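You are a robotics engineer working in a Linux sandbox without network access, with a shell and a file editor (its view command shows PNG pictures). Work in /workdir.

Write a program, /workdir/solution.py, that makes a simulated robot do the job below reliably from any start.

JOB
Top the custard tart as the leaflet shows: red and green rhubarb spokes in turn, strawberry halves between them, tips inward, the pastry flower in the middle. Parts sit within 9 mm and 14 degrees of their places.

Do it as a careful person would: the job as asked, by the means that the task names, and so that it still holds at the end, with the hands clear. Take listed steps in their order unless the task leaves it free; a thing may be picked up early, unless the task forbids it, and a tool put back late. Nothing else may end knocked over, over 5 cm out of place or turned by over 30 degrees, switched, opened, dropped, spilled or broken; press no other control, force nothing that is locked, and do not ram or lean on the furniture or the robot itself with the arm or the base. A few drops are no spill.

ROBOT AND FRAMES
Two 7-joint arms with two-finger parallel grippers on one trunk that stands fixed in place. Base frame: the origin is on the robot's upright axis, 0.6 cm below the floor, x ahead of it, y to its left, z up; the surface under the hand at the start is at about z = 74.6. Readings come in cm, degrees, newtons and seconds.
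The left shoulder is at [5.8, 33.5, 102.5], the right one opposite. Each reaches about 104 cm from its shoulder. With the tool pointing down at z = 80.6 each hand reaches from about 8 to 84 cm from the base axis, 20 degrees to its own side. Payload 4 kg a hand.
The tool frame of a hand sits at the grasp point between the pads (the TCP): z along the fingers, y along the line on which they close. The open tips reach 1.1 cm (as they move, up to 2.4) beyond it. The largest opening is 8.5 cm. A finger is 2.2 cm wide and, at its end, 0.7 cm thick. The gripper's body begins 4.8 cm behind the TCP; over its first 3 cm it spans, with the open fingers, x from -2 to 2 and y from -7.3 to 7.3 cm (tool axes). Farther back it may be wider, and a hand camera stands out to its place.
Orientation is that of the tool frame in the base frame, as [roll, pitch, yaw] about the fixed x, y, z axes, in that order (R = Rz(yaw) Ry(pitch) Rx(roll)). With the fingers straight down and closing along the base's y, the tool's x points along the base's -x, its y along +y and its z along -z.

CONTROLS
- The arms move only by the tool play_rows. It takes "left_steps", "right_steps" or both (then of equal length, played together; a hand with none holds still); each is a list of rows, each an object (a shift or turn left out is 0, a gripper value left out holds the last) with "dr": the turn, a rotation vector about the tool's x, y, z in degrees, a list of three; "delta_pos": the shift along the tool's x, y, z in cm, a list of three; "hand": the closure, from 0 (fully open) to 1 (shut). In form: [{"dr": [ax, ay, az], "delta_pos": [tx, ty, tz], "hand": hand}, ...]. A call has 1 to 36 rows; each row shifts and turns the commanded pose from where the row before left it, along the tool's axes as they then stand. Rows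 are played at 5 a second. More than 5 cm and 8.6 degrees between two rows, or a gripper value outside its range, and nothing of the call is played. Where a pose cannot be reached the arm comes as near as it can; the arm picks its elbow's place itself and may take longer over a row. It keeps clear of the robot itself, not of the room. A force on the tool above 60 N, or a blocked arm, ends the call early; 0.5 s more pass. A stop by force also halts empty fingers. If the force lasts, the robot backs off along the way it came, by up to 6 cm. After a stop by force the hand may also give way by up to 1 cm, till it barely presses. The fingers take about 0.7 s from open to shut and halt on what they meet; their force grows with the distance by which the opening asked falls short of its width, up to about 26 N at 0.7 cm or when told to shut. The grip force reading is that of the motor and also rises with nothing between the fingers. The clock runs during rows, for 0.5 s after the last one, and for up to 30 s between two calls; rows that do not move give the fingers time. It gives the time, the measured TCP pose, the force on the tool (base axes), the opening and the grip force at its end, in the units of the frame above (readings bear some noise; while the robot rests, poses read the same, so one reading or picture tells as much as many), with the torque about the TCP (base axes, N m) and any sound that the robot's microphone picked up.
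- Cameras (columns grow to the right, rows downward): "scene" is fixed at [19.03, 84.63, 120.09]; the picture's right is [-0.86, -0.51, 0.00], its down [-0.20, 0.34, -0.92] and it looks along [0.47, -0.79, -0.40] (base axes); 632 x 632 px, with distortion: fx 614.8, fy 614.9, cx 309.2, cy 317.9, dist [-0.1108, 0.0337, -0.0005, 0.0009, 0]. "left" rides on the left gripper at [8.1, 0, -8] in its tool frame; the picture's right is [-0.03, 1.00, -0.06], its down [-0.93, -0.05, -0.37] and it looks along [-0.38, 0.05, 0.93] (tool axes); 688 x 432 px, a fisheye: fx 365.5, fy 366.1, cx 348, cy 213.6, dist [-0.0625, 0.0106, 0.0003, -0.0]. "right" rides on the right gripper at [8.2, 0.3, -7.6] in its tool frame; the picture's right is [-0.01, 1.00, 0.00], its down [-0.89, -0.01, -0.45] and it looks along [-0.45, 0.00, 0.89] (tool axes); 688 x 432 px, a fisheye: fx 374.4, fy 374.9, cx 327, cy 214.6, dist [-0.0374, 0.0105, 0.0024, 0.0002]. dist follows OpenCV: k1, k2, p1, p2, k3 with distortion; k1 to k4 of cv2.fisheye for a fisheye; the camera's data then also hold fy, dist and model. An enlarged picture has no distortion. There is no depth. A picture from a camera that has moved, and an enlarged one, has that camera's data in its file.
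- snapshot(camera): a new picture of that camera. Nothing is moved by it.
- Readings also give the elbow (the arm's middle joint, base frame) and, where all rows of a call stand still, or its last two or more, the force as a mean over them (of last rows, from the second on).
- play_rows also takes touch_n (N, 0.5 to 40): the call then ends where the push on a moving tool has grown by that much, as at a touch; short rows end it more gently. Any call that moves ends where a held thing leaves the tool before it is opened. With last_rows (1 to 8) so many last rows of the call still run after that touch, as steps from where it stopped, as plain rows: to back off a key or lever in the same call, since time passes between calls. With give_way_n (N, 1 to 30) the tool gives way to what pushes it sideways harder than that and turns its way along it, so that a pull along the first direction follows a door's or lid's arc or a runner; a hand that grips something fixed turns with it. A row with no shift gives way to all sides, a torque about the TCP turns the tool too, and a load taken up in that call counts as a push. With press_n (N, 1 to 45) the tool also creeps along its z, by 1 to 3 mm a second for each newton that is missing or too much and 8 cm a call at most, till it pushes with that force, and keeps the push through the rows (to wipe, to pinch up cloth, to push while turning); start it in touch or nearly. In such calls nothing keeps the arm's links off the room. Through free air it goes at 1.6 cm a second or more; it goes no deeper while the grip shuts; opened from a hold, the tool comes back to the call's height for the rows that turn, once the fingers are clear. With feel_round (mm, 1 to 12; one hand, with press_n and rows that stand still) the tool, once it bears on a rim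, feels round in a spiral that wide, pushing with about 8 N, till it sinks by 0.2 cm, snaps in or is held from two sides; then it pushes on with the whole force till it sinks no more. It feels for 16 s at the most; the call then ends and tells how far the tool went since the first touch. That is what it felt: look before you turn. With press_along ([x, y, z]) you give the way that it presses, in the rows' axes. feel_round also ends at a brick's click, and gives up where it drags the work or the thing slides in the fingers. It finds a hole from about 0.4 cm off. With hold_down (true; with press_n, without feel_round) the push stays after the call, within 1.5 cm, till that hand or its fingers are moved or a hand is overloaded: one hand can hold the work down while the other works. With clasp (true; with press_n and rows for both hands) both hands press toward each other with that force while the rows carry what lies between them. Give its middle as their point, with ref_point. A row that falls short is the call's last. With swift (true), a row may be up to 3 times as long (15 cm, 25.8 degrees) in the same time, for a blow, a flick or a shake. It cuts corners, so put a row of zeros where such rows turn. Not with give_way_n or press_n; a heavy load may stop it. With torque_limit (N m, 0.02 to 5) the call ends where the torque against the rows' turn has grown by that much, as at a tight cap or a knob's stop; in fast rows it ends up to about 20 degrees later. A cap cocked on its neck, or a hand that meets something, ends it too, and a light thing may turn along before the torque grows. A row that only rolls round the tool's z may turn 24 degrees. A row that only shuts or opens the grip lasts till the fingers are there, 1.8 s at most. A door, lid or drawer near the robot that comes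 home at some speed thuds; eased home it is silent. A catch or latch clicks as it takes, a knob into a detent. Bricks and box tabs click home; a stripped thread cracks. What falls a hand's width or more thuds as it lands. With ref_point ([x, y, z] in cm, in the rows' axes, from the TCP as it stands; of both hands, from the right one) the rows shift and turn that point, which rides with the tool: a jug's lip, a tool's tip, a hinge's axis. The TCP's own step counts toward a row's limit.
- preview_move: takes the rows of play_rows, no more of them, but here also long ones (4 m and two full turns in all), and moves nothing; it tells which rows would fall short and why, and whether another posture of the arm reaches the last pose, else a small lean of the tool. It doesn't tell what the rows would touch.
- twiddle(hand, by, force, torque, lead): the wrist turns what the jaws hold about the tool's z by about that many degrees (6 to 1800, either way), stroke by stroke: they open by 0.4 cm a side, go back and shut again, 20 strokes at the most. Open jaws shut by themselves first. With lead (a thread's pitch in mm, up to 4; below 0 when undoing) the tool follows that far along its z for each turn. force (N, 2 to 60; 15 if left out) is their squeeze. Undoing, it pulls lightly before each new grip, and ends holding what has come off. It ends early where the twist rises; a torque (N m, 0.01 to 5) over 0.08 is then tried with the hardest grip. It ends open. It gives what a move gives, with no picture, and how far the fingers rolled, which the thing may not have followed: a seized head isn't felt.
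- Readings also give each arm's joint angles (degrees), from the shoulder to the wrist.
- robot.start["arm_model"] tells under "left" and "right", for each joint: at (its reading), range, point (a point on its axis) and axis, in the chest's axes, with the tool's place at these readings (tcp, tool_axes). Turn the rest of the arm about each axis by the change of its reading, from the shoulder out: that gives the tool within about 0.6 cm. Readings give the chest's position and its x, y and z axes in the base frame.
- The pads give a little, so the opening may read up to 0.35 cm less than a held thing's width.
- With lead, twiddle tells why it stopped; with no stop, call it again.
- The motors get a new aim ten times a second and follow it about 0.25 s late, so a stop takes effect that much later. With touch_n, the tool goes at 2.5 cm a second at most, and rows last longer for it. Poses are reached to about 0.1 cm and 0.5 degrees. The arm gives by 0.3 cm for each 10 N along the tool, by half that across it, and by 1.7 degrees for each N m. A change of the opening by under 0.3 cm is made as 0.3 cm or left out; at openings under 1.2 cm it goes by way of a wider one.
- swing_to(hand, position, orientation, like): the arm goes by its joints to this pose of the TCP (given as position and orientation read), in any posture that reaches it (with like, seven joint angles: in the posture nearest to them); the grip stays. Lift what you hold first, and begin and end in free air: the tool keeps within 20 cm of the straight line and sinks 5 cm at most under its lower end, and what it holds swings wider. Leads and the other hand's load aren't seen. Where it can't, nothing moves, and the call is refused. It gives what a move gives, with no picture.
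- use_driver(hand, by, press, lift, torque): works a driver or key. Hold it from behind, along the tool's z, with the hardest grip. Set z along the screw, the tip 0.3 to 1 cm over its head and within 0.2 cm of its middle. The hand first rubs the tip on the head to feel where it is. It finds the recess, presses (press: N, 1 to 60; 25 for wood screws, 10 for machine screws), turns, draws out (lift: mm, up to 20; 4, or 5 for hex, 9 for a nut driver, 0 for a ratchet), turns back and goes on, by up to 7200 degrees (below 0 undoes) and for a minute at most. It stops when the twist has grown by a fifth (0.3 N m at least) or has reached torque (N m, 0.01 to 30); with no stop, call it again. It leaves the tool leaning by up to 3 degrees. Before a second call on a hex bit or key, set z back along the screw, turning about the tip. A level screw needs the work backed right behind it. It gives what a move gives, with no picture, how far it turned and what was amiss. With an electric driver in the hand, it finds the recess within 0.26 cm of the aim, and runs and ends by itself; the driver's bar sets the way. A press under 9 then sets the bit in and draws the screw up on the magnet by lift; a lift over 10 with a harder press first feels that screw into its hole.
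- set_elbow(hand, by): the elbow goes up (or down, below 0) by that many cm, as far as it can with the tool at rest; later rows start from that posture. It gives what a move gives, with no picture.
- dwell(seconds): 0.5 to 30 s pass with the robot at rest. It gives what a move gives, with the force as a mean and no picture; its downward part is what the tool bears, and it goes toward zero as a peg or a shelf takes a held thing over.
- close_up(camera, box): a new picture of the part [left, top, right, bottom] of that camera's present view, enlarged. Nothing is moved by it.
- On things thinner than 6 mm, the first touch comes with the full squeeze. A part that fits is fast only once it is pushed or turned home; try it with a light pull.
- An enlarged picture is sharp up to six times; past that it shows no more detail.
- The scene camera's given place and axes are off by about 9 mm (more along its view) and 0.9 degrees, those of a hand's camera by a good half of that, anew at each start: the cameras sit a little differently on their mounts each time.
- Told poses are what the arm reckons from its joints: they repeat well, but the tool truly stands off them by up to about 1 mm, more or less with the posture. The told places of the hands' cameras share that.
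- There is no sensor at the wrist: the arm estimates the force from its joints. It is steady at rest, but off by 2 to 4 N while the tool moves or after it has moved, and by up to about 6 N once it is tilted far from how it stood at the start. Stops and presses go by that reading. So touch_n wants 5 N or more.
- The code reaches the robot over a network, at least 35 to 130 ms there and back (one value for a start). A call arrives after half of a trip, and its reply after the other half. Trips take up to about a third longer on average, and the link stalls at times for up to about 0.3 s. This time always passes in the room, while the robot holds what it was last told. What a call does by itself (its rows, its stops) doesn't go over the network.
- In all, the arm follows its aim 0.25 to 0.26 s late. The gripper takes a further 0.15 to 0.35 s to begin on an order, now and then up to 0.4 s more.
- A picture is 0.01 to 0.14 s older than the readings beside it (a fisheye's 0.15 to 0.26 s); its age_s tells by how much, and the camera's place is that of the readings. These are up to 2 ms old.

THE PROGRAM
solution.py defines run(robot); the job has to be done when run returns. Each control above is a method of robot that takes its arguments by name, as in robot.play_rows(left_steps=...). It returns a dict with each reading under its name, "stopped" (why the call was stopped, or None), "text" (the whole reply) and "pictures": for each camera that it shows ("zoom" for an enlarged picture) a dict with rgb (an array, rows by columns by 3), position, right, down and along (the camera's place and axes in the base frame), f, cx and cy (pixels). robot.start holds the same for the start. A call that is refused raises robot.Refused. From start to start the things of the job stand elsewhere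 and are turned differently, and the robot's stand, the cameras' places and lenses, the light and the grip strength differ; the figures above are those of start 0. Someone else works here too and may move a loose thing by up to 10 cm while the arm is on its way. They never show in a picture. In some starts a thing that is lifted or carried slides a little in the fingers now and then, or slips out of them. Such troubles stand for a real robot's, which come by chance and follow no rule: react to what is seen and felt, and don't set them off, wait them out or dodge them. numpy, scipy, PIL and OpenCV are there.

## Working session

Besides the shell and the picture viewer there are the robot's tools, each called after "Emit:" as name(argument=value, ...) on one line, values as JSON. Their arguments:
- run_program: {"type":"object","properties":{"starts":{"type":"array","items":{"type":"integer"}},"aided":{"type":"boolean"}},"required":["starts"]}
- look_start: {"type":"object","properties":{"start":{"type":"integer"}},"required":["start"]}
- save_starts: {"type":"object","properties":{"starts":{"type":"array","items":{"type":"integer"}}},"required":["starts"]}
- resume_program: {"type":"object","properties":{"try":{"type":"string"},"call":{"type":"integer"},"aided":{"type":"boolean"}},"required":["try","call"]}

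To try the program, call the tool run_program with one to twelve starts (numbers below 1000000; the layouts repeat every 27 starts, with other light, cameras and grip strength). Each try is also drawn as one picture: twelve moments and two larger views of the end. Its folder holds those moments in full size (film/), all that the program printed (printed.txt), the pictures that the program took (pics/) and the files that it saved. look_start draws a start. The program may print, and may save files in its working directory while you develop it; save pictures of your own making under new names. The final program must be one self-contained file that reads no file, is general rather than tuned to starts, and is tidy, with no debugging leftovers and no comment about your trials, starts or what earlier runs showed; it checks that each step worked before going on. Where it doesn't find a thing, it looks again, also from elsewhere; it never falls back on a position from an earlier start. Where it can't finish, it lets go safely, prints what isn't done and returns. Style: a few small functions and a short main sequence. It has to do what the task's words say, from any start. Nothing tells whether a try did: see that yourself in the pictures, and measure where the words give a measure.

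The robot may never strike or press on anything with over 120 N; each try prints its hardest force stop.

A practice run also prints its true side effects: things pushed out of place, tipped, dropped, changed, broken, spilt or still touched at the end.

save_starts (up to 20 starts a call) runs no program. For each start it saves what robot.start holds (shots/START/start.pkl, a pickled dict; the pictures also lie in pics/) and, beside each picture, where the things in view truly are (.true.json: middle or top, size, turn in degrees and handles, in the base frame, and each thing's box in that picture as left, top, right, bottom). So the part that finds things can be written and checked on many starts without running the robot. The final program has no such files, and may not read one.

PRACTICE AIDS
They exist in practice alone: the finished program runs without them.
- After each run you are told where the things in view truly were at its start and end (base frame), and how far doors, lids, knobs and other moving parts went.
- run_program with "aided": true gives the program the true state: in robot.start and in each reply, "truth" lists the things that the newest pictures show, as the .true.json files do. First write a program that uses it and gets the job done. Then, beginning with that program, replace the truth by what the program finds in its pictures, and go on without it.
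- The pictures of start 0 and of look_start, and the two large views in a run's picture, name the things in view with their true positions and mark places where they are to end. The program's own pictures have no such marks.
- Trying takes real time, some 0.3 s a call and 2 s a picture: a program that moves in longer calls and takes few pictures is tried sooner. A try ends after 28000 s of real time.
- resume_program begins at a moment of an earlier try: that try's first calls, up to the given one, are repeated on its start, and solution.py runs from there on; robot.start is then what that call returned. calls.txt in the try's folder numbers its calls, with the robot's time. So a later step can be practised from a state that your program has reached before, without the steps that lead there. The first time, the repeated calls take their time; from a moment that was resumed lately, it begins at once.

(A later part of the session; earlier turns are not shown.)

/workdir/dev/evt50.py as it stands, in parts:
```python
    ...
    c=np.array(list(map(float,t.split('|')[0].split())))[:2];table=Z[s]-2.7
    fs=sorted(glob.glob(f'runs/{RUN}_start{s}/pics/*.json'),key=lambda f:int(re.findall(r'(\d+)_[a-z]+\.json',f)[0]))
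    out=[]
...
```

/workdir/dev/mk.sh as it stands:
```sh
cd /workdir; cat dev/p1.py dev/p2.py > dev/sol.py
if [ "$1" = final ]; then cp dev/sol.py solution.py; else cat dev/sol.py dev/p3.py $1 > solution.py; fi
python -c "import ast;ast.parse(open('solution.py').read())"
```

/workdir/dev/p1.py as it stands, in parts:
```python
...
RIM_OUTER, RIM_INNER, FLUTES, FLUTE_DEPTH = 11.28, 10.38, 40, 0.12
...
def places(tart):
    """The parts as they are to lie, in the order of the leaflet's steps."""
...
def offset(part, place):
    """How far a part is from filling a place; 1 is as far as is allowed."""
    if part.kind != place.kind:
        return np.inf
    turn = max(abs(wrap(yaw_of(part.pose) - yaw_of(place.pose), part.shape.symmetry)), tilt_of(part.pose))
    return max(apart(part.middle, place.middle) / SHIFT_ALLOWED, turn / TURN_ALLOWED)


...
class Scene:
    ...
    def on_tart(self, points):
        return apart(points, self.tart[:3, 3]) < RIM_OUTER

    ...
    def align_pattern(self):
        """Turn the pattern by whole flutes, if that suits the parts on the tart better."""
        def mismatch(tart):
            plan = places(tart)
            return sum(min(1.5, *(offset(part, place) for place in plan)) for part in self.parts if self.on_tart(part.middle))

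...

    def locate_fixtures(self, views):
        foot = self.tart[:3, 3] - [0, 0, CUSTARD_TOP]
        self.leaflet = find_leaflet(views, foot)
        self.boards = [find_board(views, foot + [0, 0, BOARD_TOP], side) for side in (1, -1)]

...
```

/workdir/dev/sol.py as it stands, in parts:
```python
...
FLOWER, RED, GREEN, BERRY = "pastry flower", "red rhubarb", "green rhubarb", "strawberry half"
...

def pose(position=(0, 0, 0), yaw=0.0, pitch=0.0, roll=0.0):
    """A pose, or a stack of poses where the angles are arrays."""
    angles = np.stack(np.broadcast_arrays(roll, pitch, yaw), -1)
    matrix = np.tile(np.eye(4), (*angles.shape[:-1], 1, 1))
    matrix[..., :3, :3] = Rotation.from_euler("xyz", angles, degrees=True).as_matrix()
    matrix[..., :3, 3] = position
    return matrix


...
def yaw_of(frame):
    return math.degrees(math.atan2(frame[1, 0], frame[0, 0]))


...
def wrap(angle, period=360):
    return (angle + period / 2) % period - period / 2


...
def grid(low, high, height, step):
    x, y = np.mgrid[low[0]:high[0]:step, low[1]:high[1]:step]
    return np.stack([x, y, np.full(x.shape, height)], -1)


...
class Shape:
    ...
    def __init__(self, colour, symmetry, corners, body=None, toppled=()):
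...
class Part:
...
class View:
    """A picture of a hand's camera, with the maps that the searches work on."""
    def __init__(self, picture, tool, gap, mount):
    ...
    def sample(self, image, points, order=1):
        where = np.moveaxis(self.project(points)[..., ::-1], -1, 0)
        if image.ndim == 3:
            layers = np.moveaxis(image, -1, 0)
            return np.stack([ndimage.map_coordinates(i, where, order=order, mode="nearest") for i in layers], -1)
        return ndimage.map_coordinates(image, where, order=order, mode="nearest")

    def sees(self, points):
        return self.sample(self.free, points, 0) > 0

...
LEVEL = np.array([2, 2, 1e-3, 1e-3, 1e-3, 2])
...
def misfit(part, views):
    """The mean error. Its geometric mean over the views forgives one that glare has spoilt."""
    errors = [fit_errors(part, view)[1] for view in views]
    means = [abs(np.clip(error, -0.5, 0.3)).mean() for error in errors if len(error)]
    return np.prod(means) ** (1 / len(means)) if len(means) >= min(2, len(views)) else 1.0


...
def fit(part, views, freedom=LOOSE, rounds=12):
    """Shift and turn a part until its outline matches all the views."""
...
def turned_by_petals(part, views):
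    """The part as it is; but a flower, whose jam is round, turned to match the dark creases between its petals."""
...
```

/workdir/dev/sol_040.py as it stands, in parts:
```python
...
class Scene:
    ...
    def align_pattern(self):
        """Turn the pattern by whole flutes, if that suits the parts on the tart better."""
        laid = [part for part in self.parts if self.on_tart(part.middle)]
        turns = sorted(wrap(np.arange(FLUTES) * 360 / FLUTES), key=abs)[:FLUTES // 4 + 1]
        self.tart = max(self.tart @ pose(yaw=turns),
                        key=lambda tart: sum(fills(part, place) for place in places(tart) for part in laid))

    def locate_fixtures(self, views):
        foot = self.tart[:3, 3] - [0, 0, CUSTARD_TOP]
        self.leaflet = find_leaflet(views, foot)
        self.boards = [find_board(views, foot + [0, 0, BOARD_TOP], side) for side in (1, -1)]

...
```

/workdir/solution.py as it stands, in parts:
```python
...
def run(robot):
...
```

View /workdir/dev/evt051b.png

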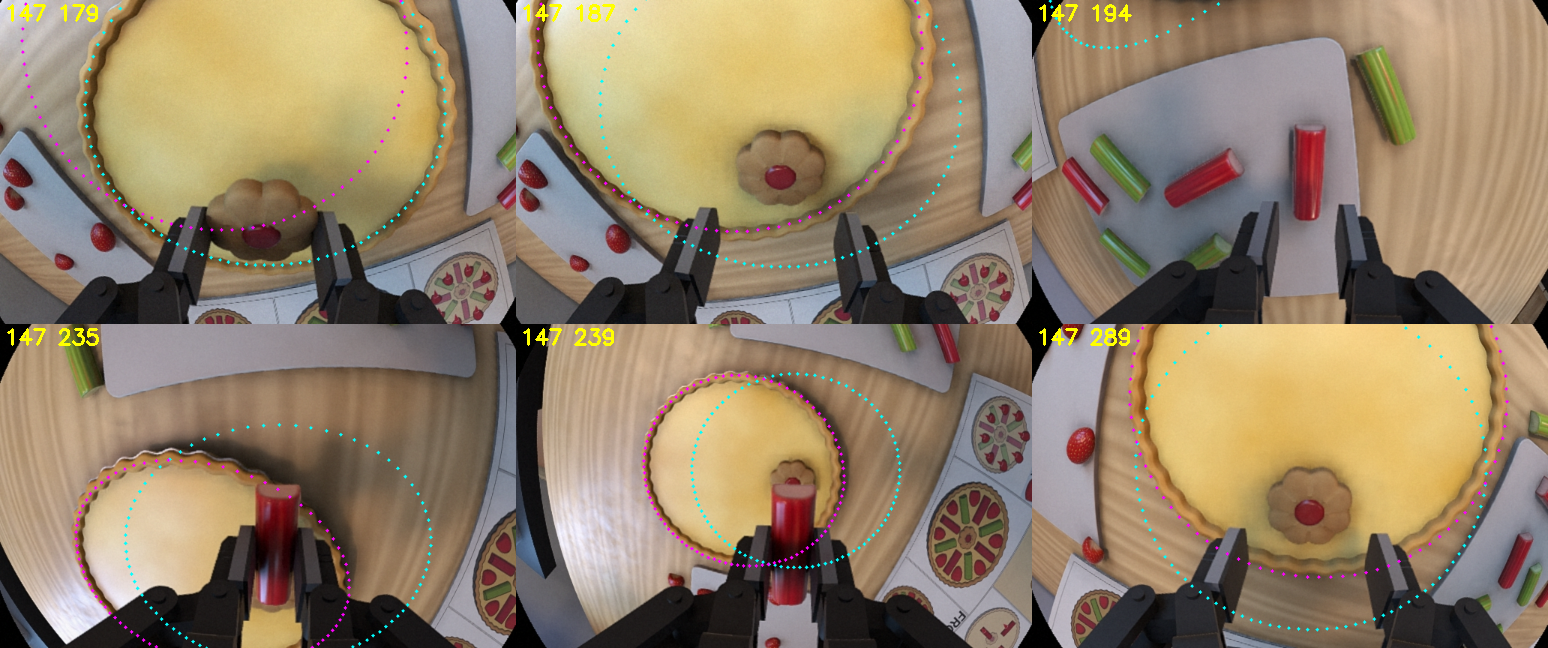

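```bash
cd /workdir && cat > dev/t50.py <<'E'
import sys,glob,json,re,numpy as np,cv2
sys.path.insert(0,'dev')
from scipy import ndimage
import ev50,ev51
from sol import *
ZZ=dict(zip([*ev50.D,*ev51.D],[77.3,76.8,76.1,76.2,77.3,76.5,75.8,77.0,77.1,76.2,77.6,76.3,75.7,76.0,77.5,76.7,75.9,75.8,76.1,77.7,77.0,76.9,77.6,77.5]))
D={**ev50.D,**ev51.D}
def load(f):
    j=json.load(open(f));j['rgb']=cv2.imread(f[:-5]+'.png')[...,::-1].copy()
    v=View.__new__(View);v.free_of_fingers=lambda g:(cv2.erode((cv2.GaussianBlur(j['rgb'],(0,0),2).max(-1)>45).astype('u1'),np.ones((5,5)),borderValue=0))
    v.__init__(j,np.eye(4),5,np.eye(4));return v
rows=[]
for s in map(int,sys.argv[1:]):
    R=np.array([list(map(float,x.split())) for x in D[s].split('|')]);c=R[0,:2];table=ZZ[s]-2.7
    ang=np.degrees(np.arctan2(R[1:,1]-c[1],R[1:,0]-c[0]));a0=wrap(ang[0]+np.mean(wrap(ang-ang[0],22.5)),45)
    fs=sorted(glob.glob(f'runs/05[01]_start{s}/pics/*.json'),key=lambda f:int(re.findall(r'(\d+)_[a-z]+\.json',f)[0]))[19:]
    res=[];T=[]
    for f in fs:
        k=int(re.findall(r'(\d+)_[a-z]+\.json',f)[0])
        j=json.load(open(f));tcp=np.array(j['position'])+10.3*np.array(j['along'])+4.2*np.array(j['down'])
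        if np.linalg.norm(tcp[:2]-c)>11.5: continue
        v=load(f);p=fit(Part(FLOWER,pose([*c,table+2])),[v],LEVEL)
        if misfit(p,[v])>.14 or not v.sees(p.body).mean()>.9: continue
        y=wrap(yaw_of(turned_by_petals(p,[v]).pose),45);res.append(f'{k}:{y:.0f}')
        a=grid((-3.2,-3.2),(3.2,3.2),.9,.04)[::-1,::-1]+p.pose[:3,3];im=np.clip(v.sample(v.picture['rgb'].astype('f4'),a),0,255).astype('u1')[...,::-1].copy()
        cv2.putText(im,f'{s} {k}:{y:.0f}',(2,12),0,.45,(255,255,255),1);T.append(im)
    print(s,f'pattern {a0:.0f}',' '.join(res))
    T=T[:4]+[T[i] for i in np.linspace(4,len(T)-1,7).astype(int)];rows.append(np.hstack(T))
cv2.imwrite('dev/t50.png',np.vstack(rows))
E
export OMP_NUM_THREADS=1; python dev/t50.py 112 134 143 145 140 108
```

```text
112 pattern -4 173:-4 579:-6 586:-5 869:-5 872:-6 875:-6 878:-6 1119:-7 1128:-9 1202:18 1270:-5 1337:-6 1340:-5 1343:-5 1346:-5
134 pattern -1 208:-1 310:-1 318:-0 711:0 816:1 819:-1 823:-1 826:-0 1377:-0 1380:-1 1383:-2 1386:-0
143 pattern -3 171:10 190:-5 244:-7 418:-4 421:-4 424:-3 427:-4 468:-5 475:-6 589:-4 596:-5 746:-7 993:-5 1002:-4 1055:-5 1065:-5 1122:-6 1164:-8 1173:-5 1316:-5 1319:-5 1322:-4 1325:-4
145 pattern 4 231:5 286:2 342:2 406:-1 415:-1 518:7 560:3 610:-1 653:7 719:5 723:5 726:5 729:4 732:3 741:7 820:5 827:6 915:-1 923:-2 972:3 1095:6 1098:6 1101:4 1105:4 1223:3 1226:3 1229:5 1232:4
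140 pattern 1 182:3 238:-1 298:2 346:3 397:-1 537:2 588:2 761:2 768:3 943:-0 1008:3 1011:2 1189:2 1195:1 1198:1 1201:2 1204:2 1208:2 1252:3 1255:2 1258:3 1261:1
108 pattern 2 222:2 264:1 272:2 325:-3 570:2 577:2 619:2 724:3 731:3 902:1 909:1 1182:2 1185:3 1188:0 1191:2
```

View /workdir/dev/t50.png

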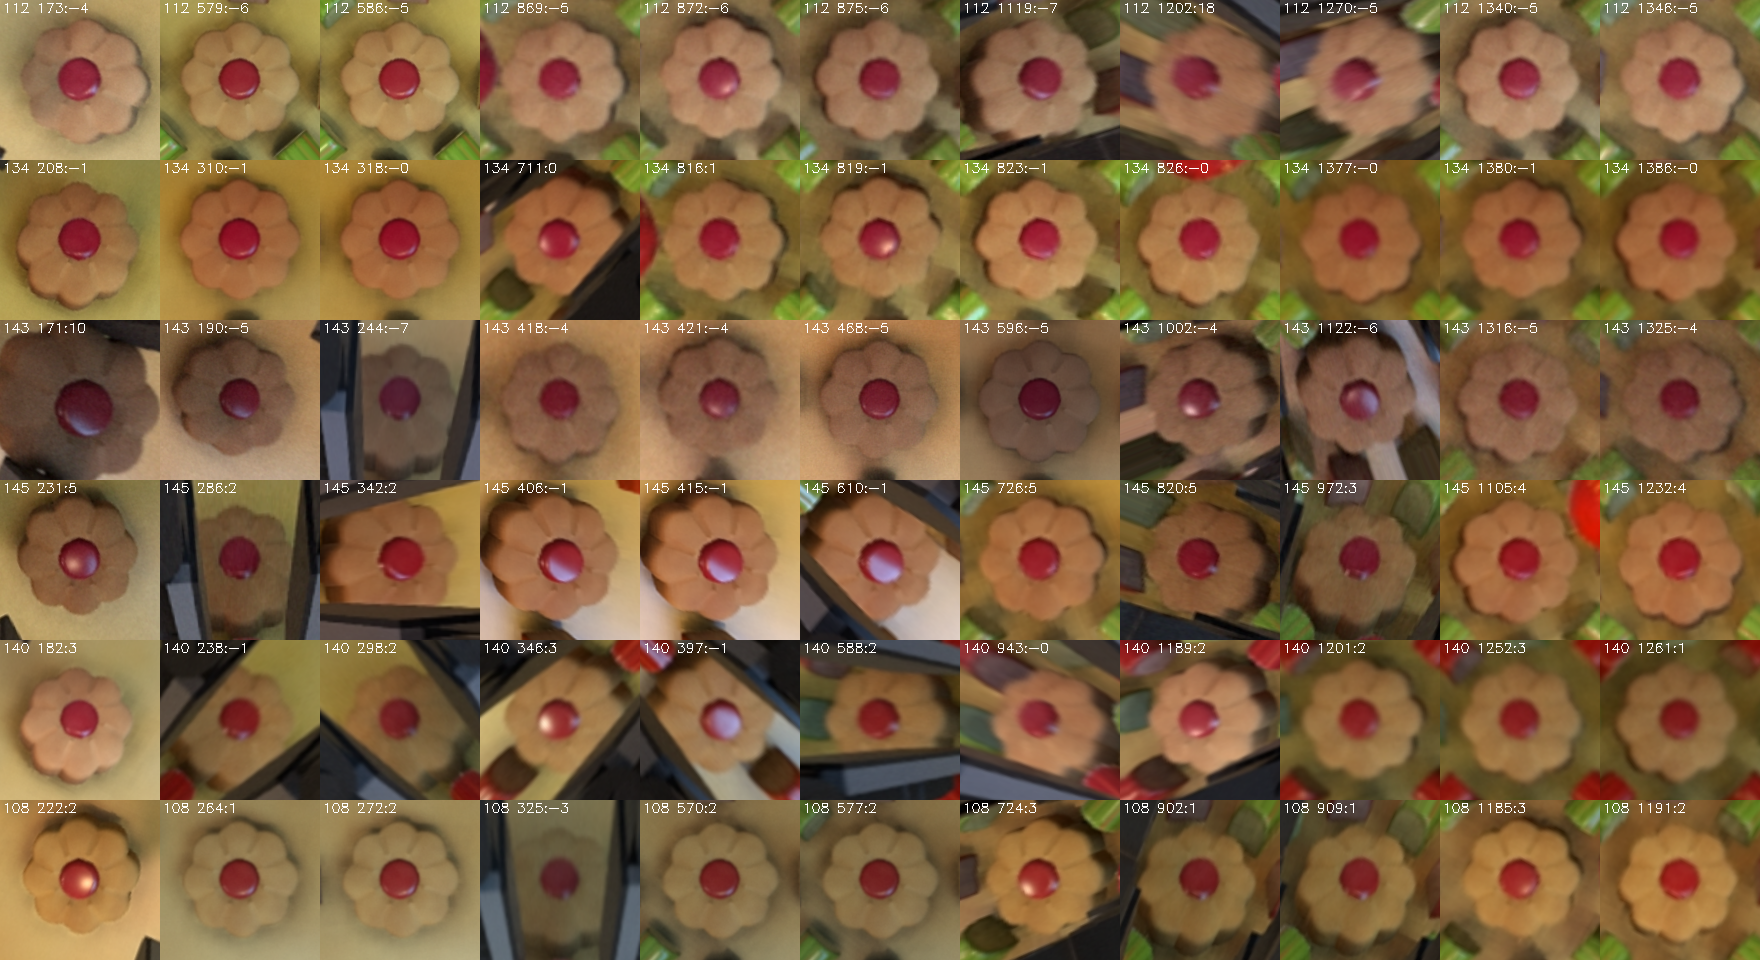

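```bash
cd /workdir && export OMP_NUM_THREADS=1 && python - <<'E'
import sys; sys.path.insert(0,'dev')
import numpy as np, importlib, subprocess
def trial():
    import sol; importlib.reload(sol)
    rng=np.random.default_rng(0); out=[]
    for _ in range(300):
        y=rng.uniform(-4.5,4.5); sc=sol.Scene(74.,sol.pose([66,3,76],y))
        sc.parts=[sol.Part(sol.FLOWER,sol.pose([66+rng.normal()*.07,3+rng.normal()*.07,76],y+45*rng.integers(8)+rng.normal()*2))]
        sc.align_pattern(); out.append(round(sol.yaw_of(sc.tart)-y))
    print(sol.Counter(out))
trial()
s=open('dev/p1.py').read()
old=s[s.index("        def mismatch(tart):\n            plan = places(tart)"):s.index("    def locate_fixtures")]
new='''        laid = [part for part in self.parts if self.on_tart(part.middle)]

        def mismatch(turn):
            plan = places(self.tart @ pose(yaw=turn))
            return abs(turn) / 360 + sum(min(1.5, *(offset(part, place) for place in plan)) for part in laid)

        self.tart = self.tart @ pose(yaw=min(np.arange(-45, 45, 360 / FLUTES), key=mismatch))

'''
open('dev/p1.py','w').write(s.replace(old,new))
subprocess.run('sh dev/mk.sh final',shell=True)
trial()
E
diff solution.py dev/sol_050.py
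python dev/evt50.py 051 75.7,76.0,77.5,76.7,75.9,75.8,76.1,77.7,77.0,76.9,77.6,77.5 | grep -v RELAY
```

```text
Counter({0: 260, 45: 33, -9: 4, 9: 2, -36: 1})
Counter({0: 293, -9: 4, 9: 3})
605c605,607
<         laid = [part for part in self.parts if self.on_tart(part.middle)]
---
>         def mismatch(tart):
>             plan = places(tart)
>             return sum(min(1.5, *(offset(part, place) for place in plan)) for part in self.parts if self.on_tart(part.middle))
607,611c609,610
<         def mismatch(turn):
<             plan = places(self.tart @ pose(yaw=turn))
<             return abs(turn) / 360 + sum(min(1.5, *(offset(part, place) for place in plan)) for part in laid)
< 
<         self.tart = self.tart @ pose(yaw=min(np.arange(-45, 45, 360 / FLUTES), key=mismatch))
---
>         turns = sorted(wrap(np.arange(FLUTES) * 360 / FLUTES), key=abs)[:FLUTES // 4]
>         self.tart = min(self.tart @ pose(yaw=turns), key=mismatch)
140 t 997 R 1002 at [ -0. -10.] from [ 3. -8.] 
140 t 1189 R 1195 at [-1.  0.] from [ 3. -9.] 
143 t 402 R 418 at [-0. -6.] from [-0. -7.] 
145 t 719 R 723 at [-1.  1.] from [ 5. -4.] 
145 p 747 R 752 at [ -0. -23.] from [  1. -22.] 
145 t 1091 R 1095 at [-1.  1.] from [3. 9.] 
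146 t 929 R 934 at [-7. -4.] from [-8. -3.] 
147 t 235 R 239 at [4. 3.] from [5. 8.] 
147 R 249 R 261 at [4. 3.] from [3. 0.] 
147 R 270 R 275 at [5. 7.] from [5. 6.] 
152 p 188 R 202 at [-4. 20.] from [-4. 20.] 
152 t 794 R 798 at [-5. -3.] from [3. 8.] 
155 t 864 R 868 at [-4. -3.] from [ 8. -3.] 
155 t 1079 R 1083 at [-4. -3.] from [8. 4.] 
155 p 1105 R 1161 at [  2. -16.] from [ 14. -13.] 
157 t 905 R 909 at [-3. -2.] from [3. 8.] 
157 p 1068 R 1073 at [  9. -32.] from [ 18. -32.] 
```

View /workdir/dev/evt051.png

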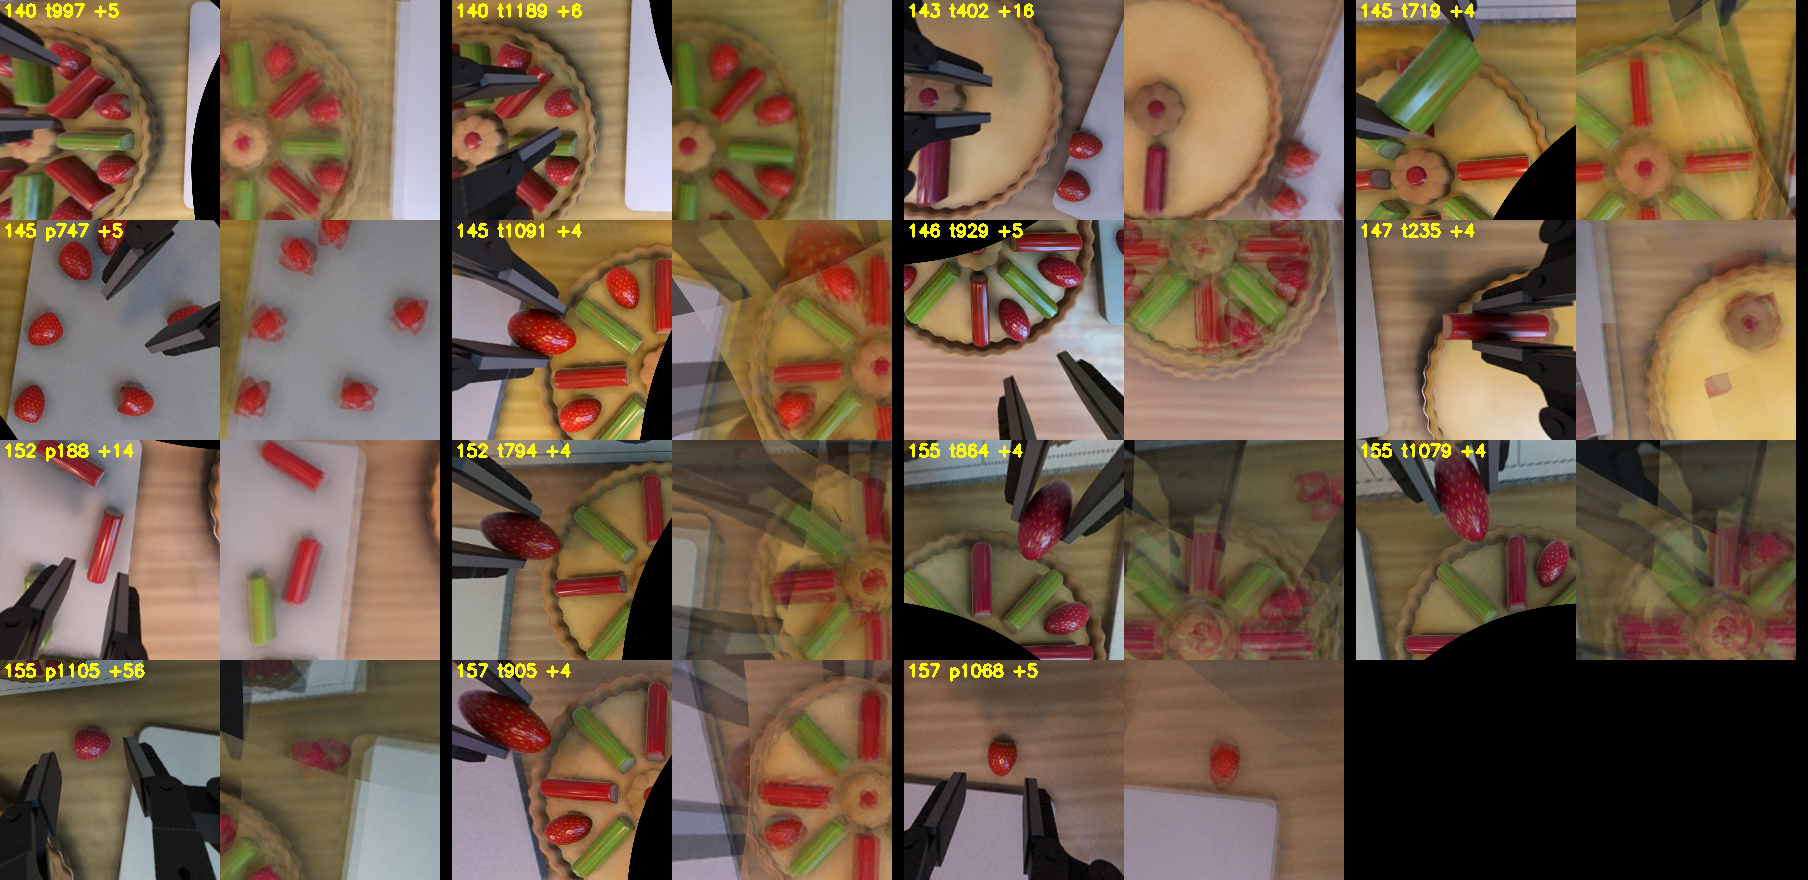

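```bash
cd /workdir && cp solution.py dev/sol_052.py
```

```text
(no output)
```

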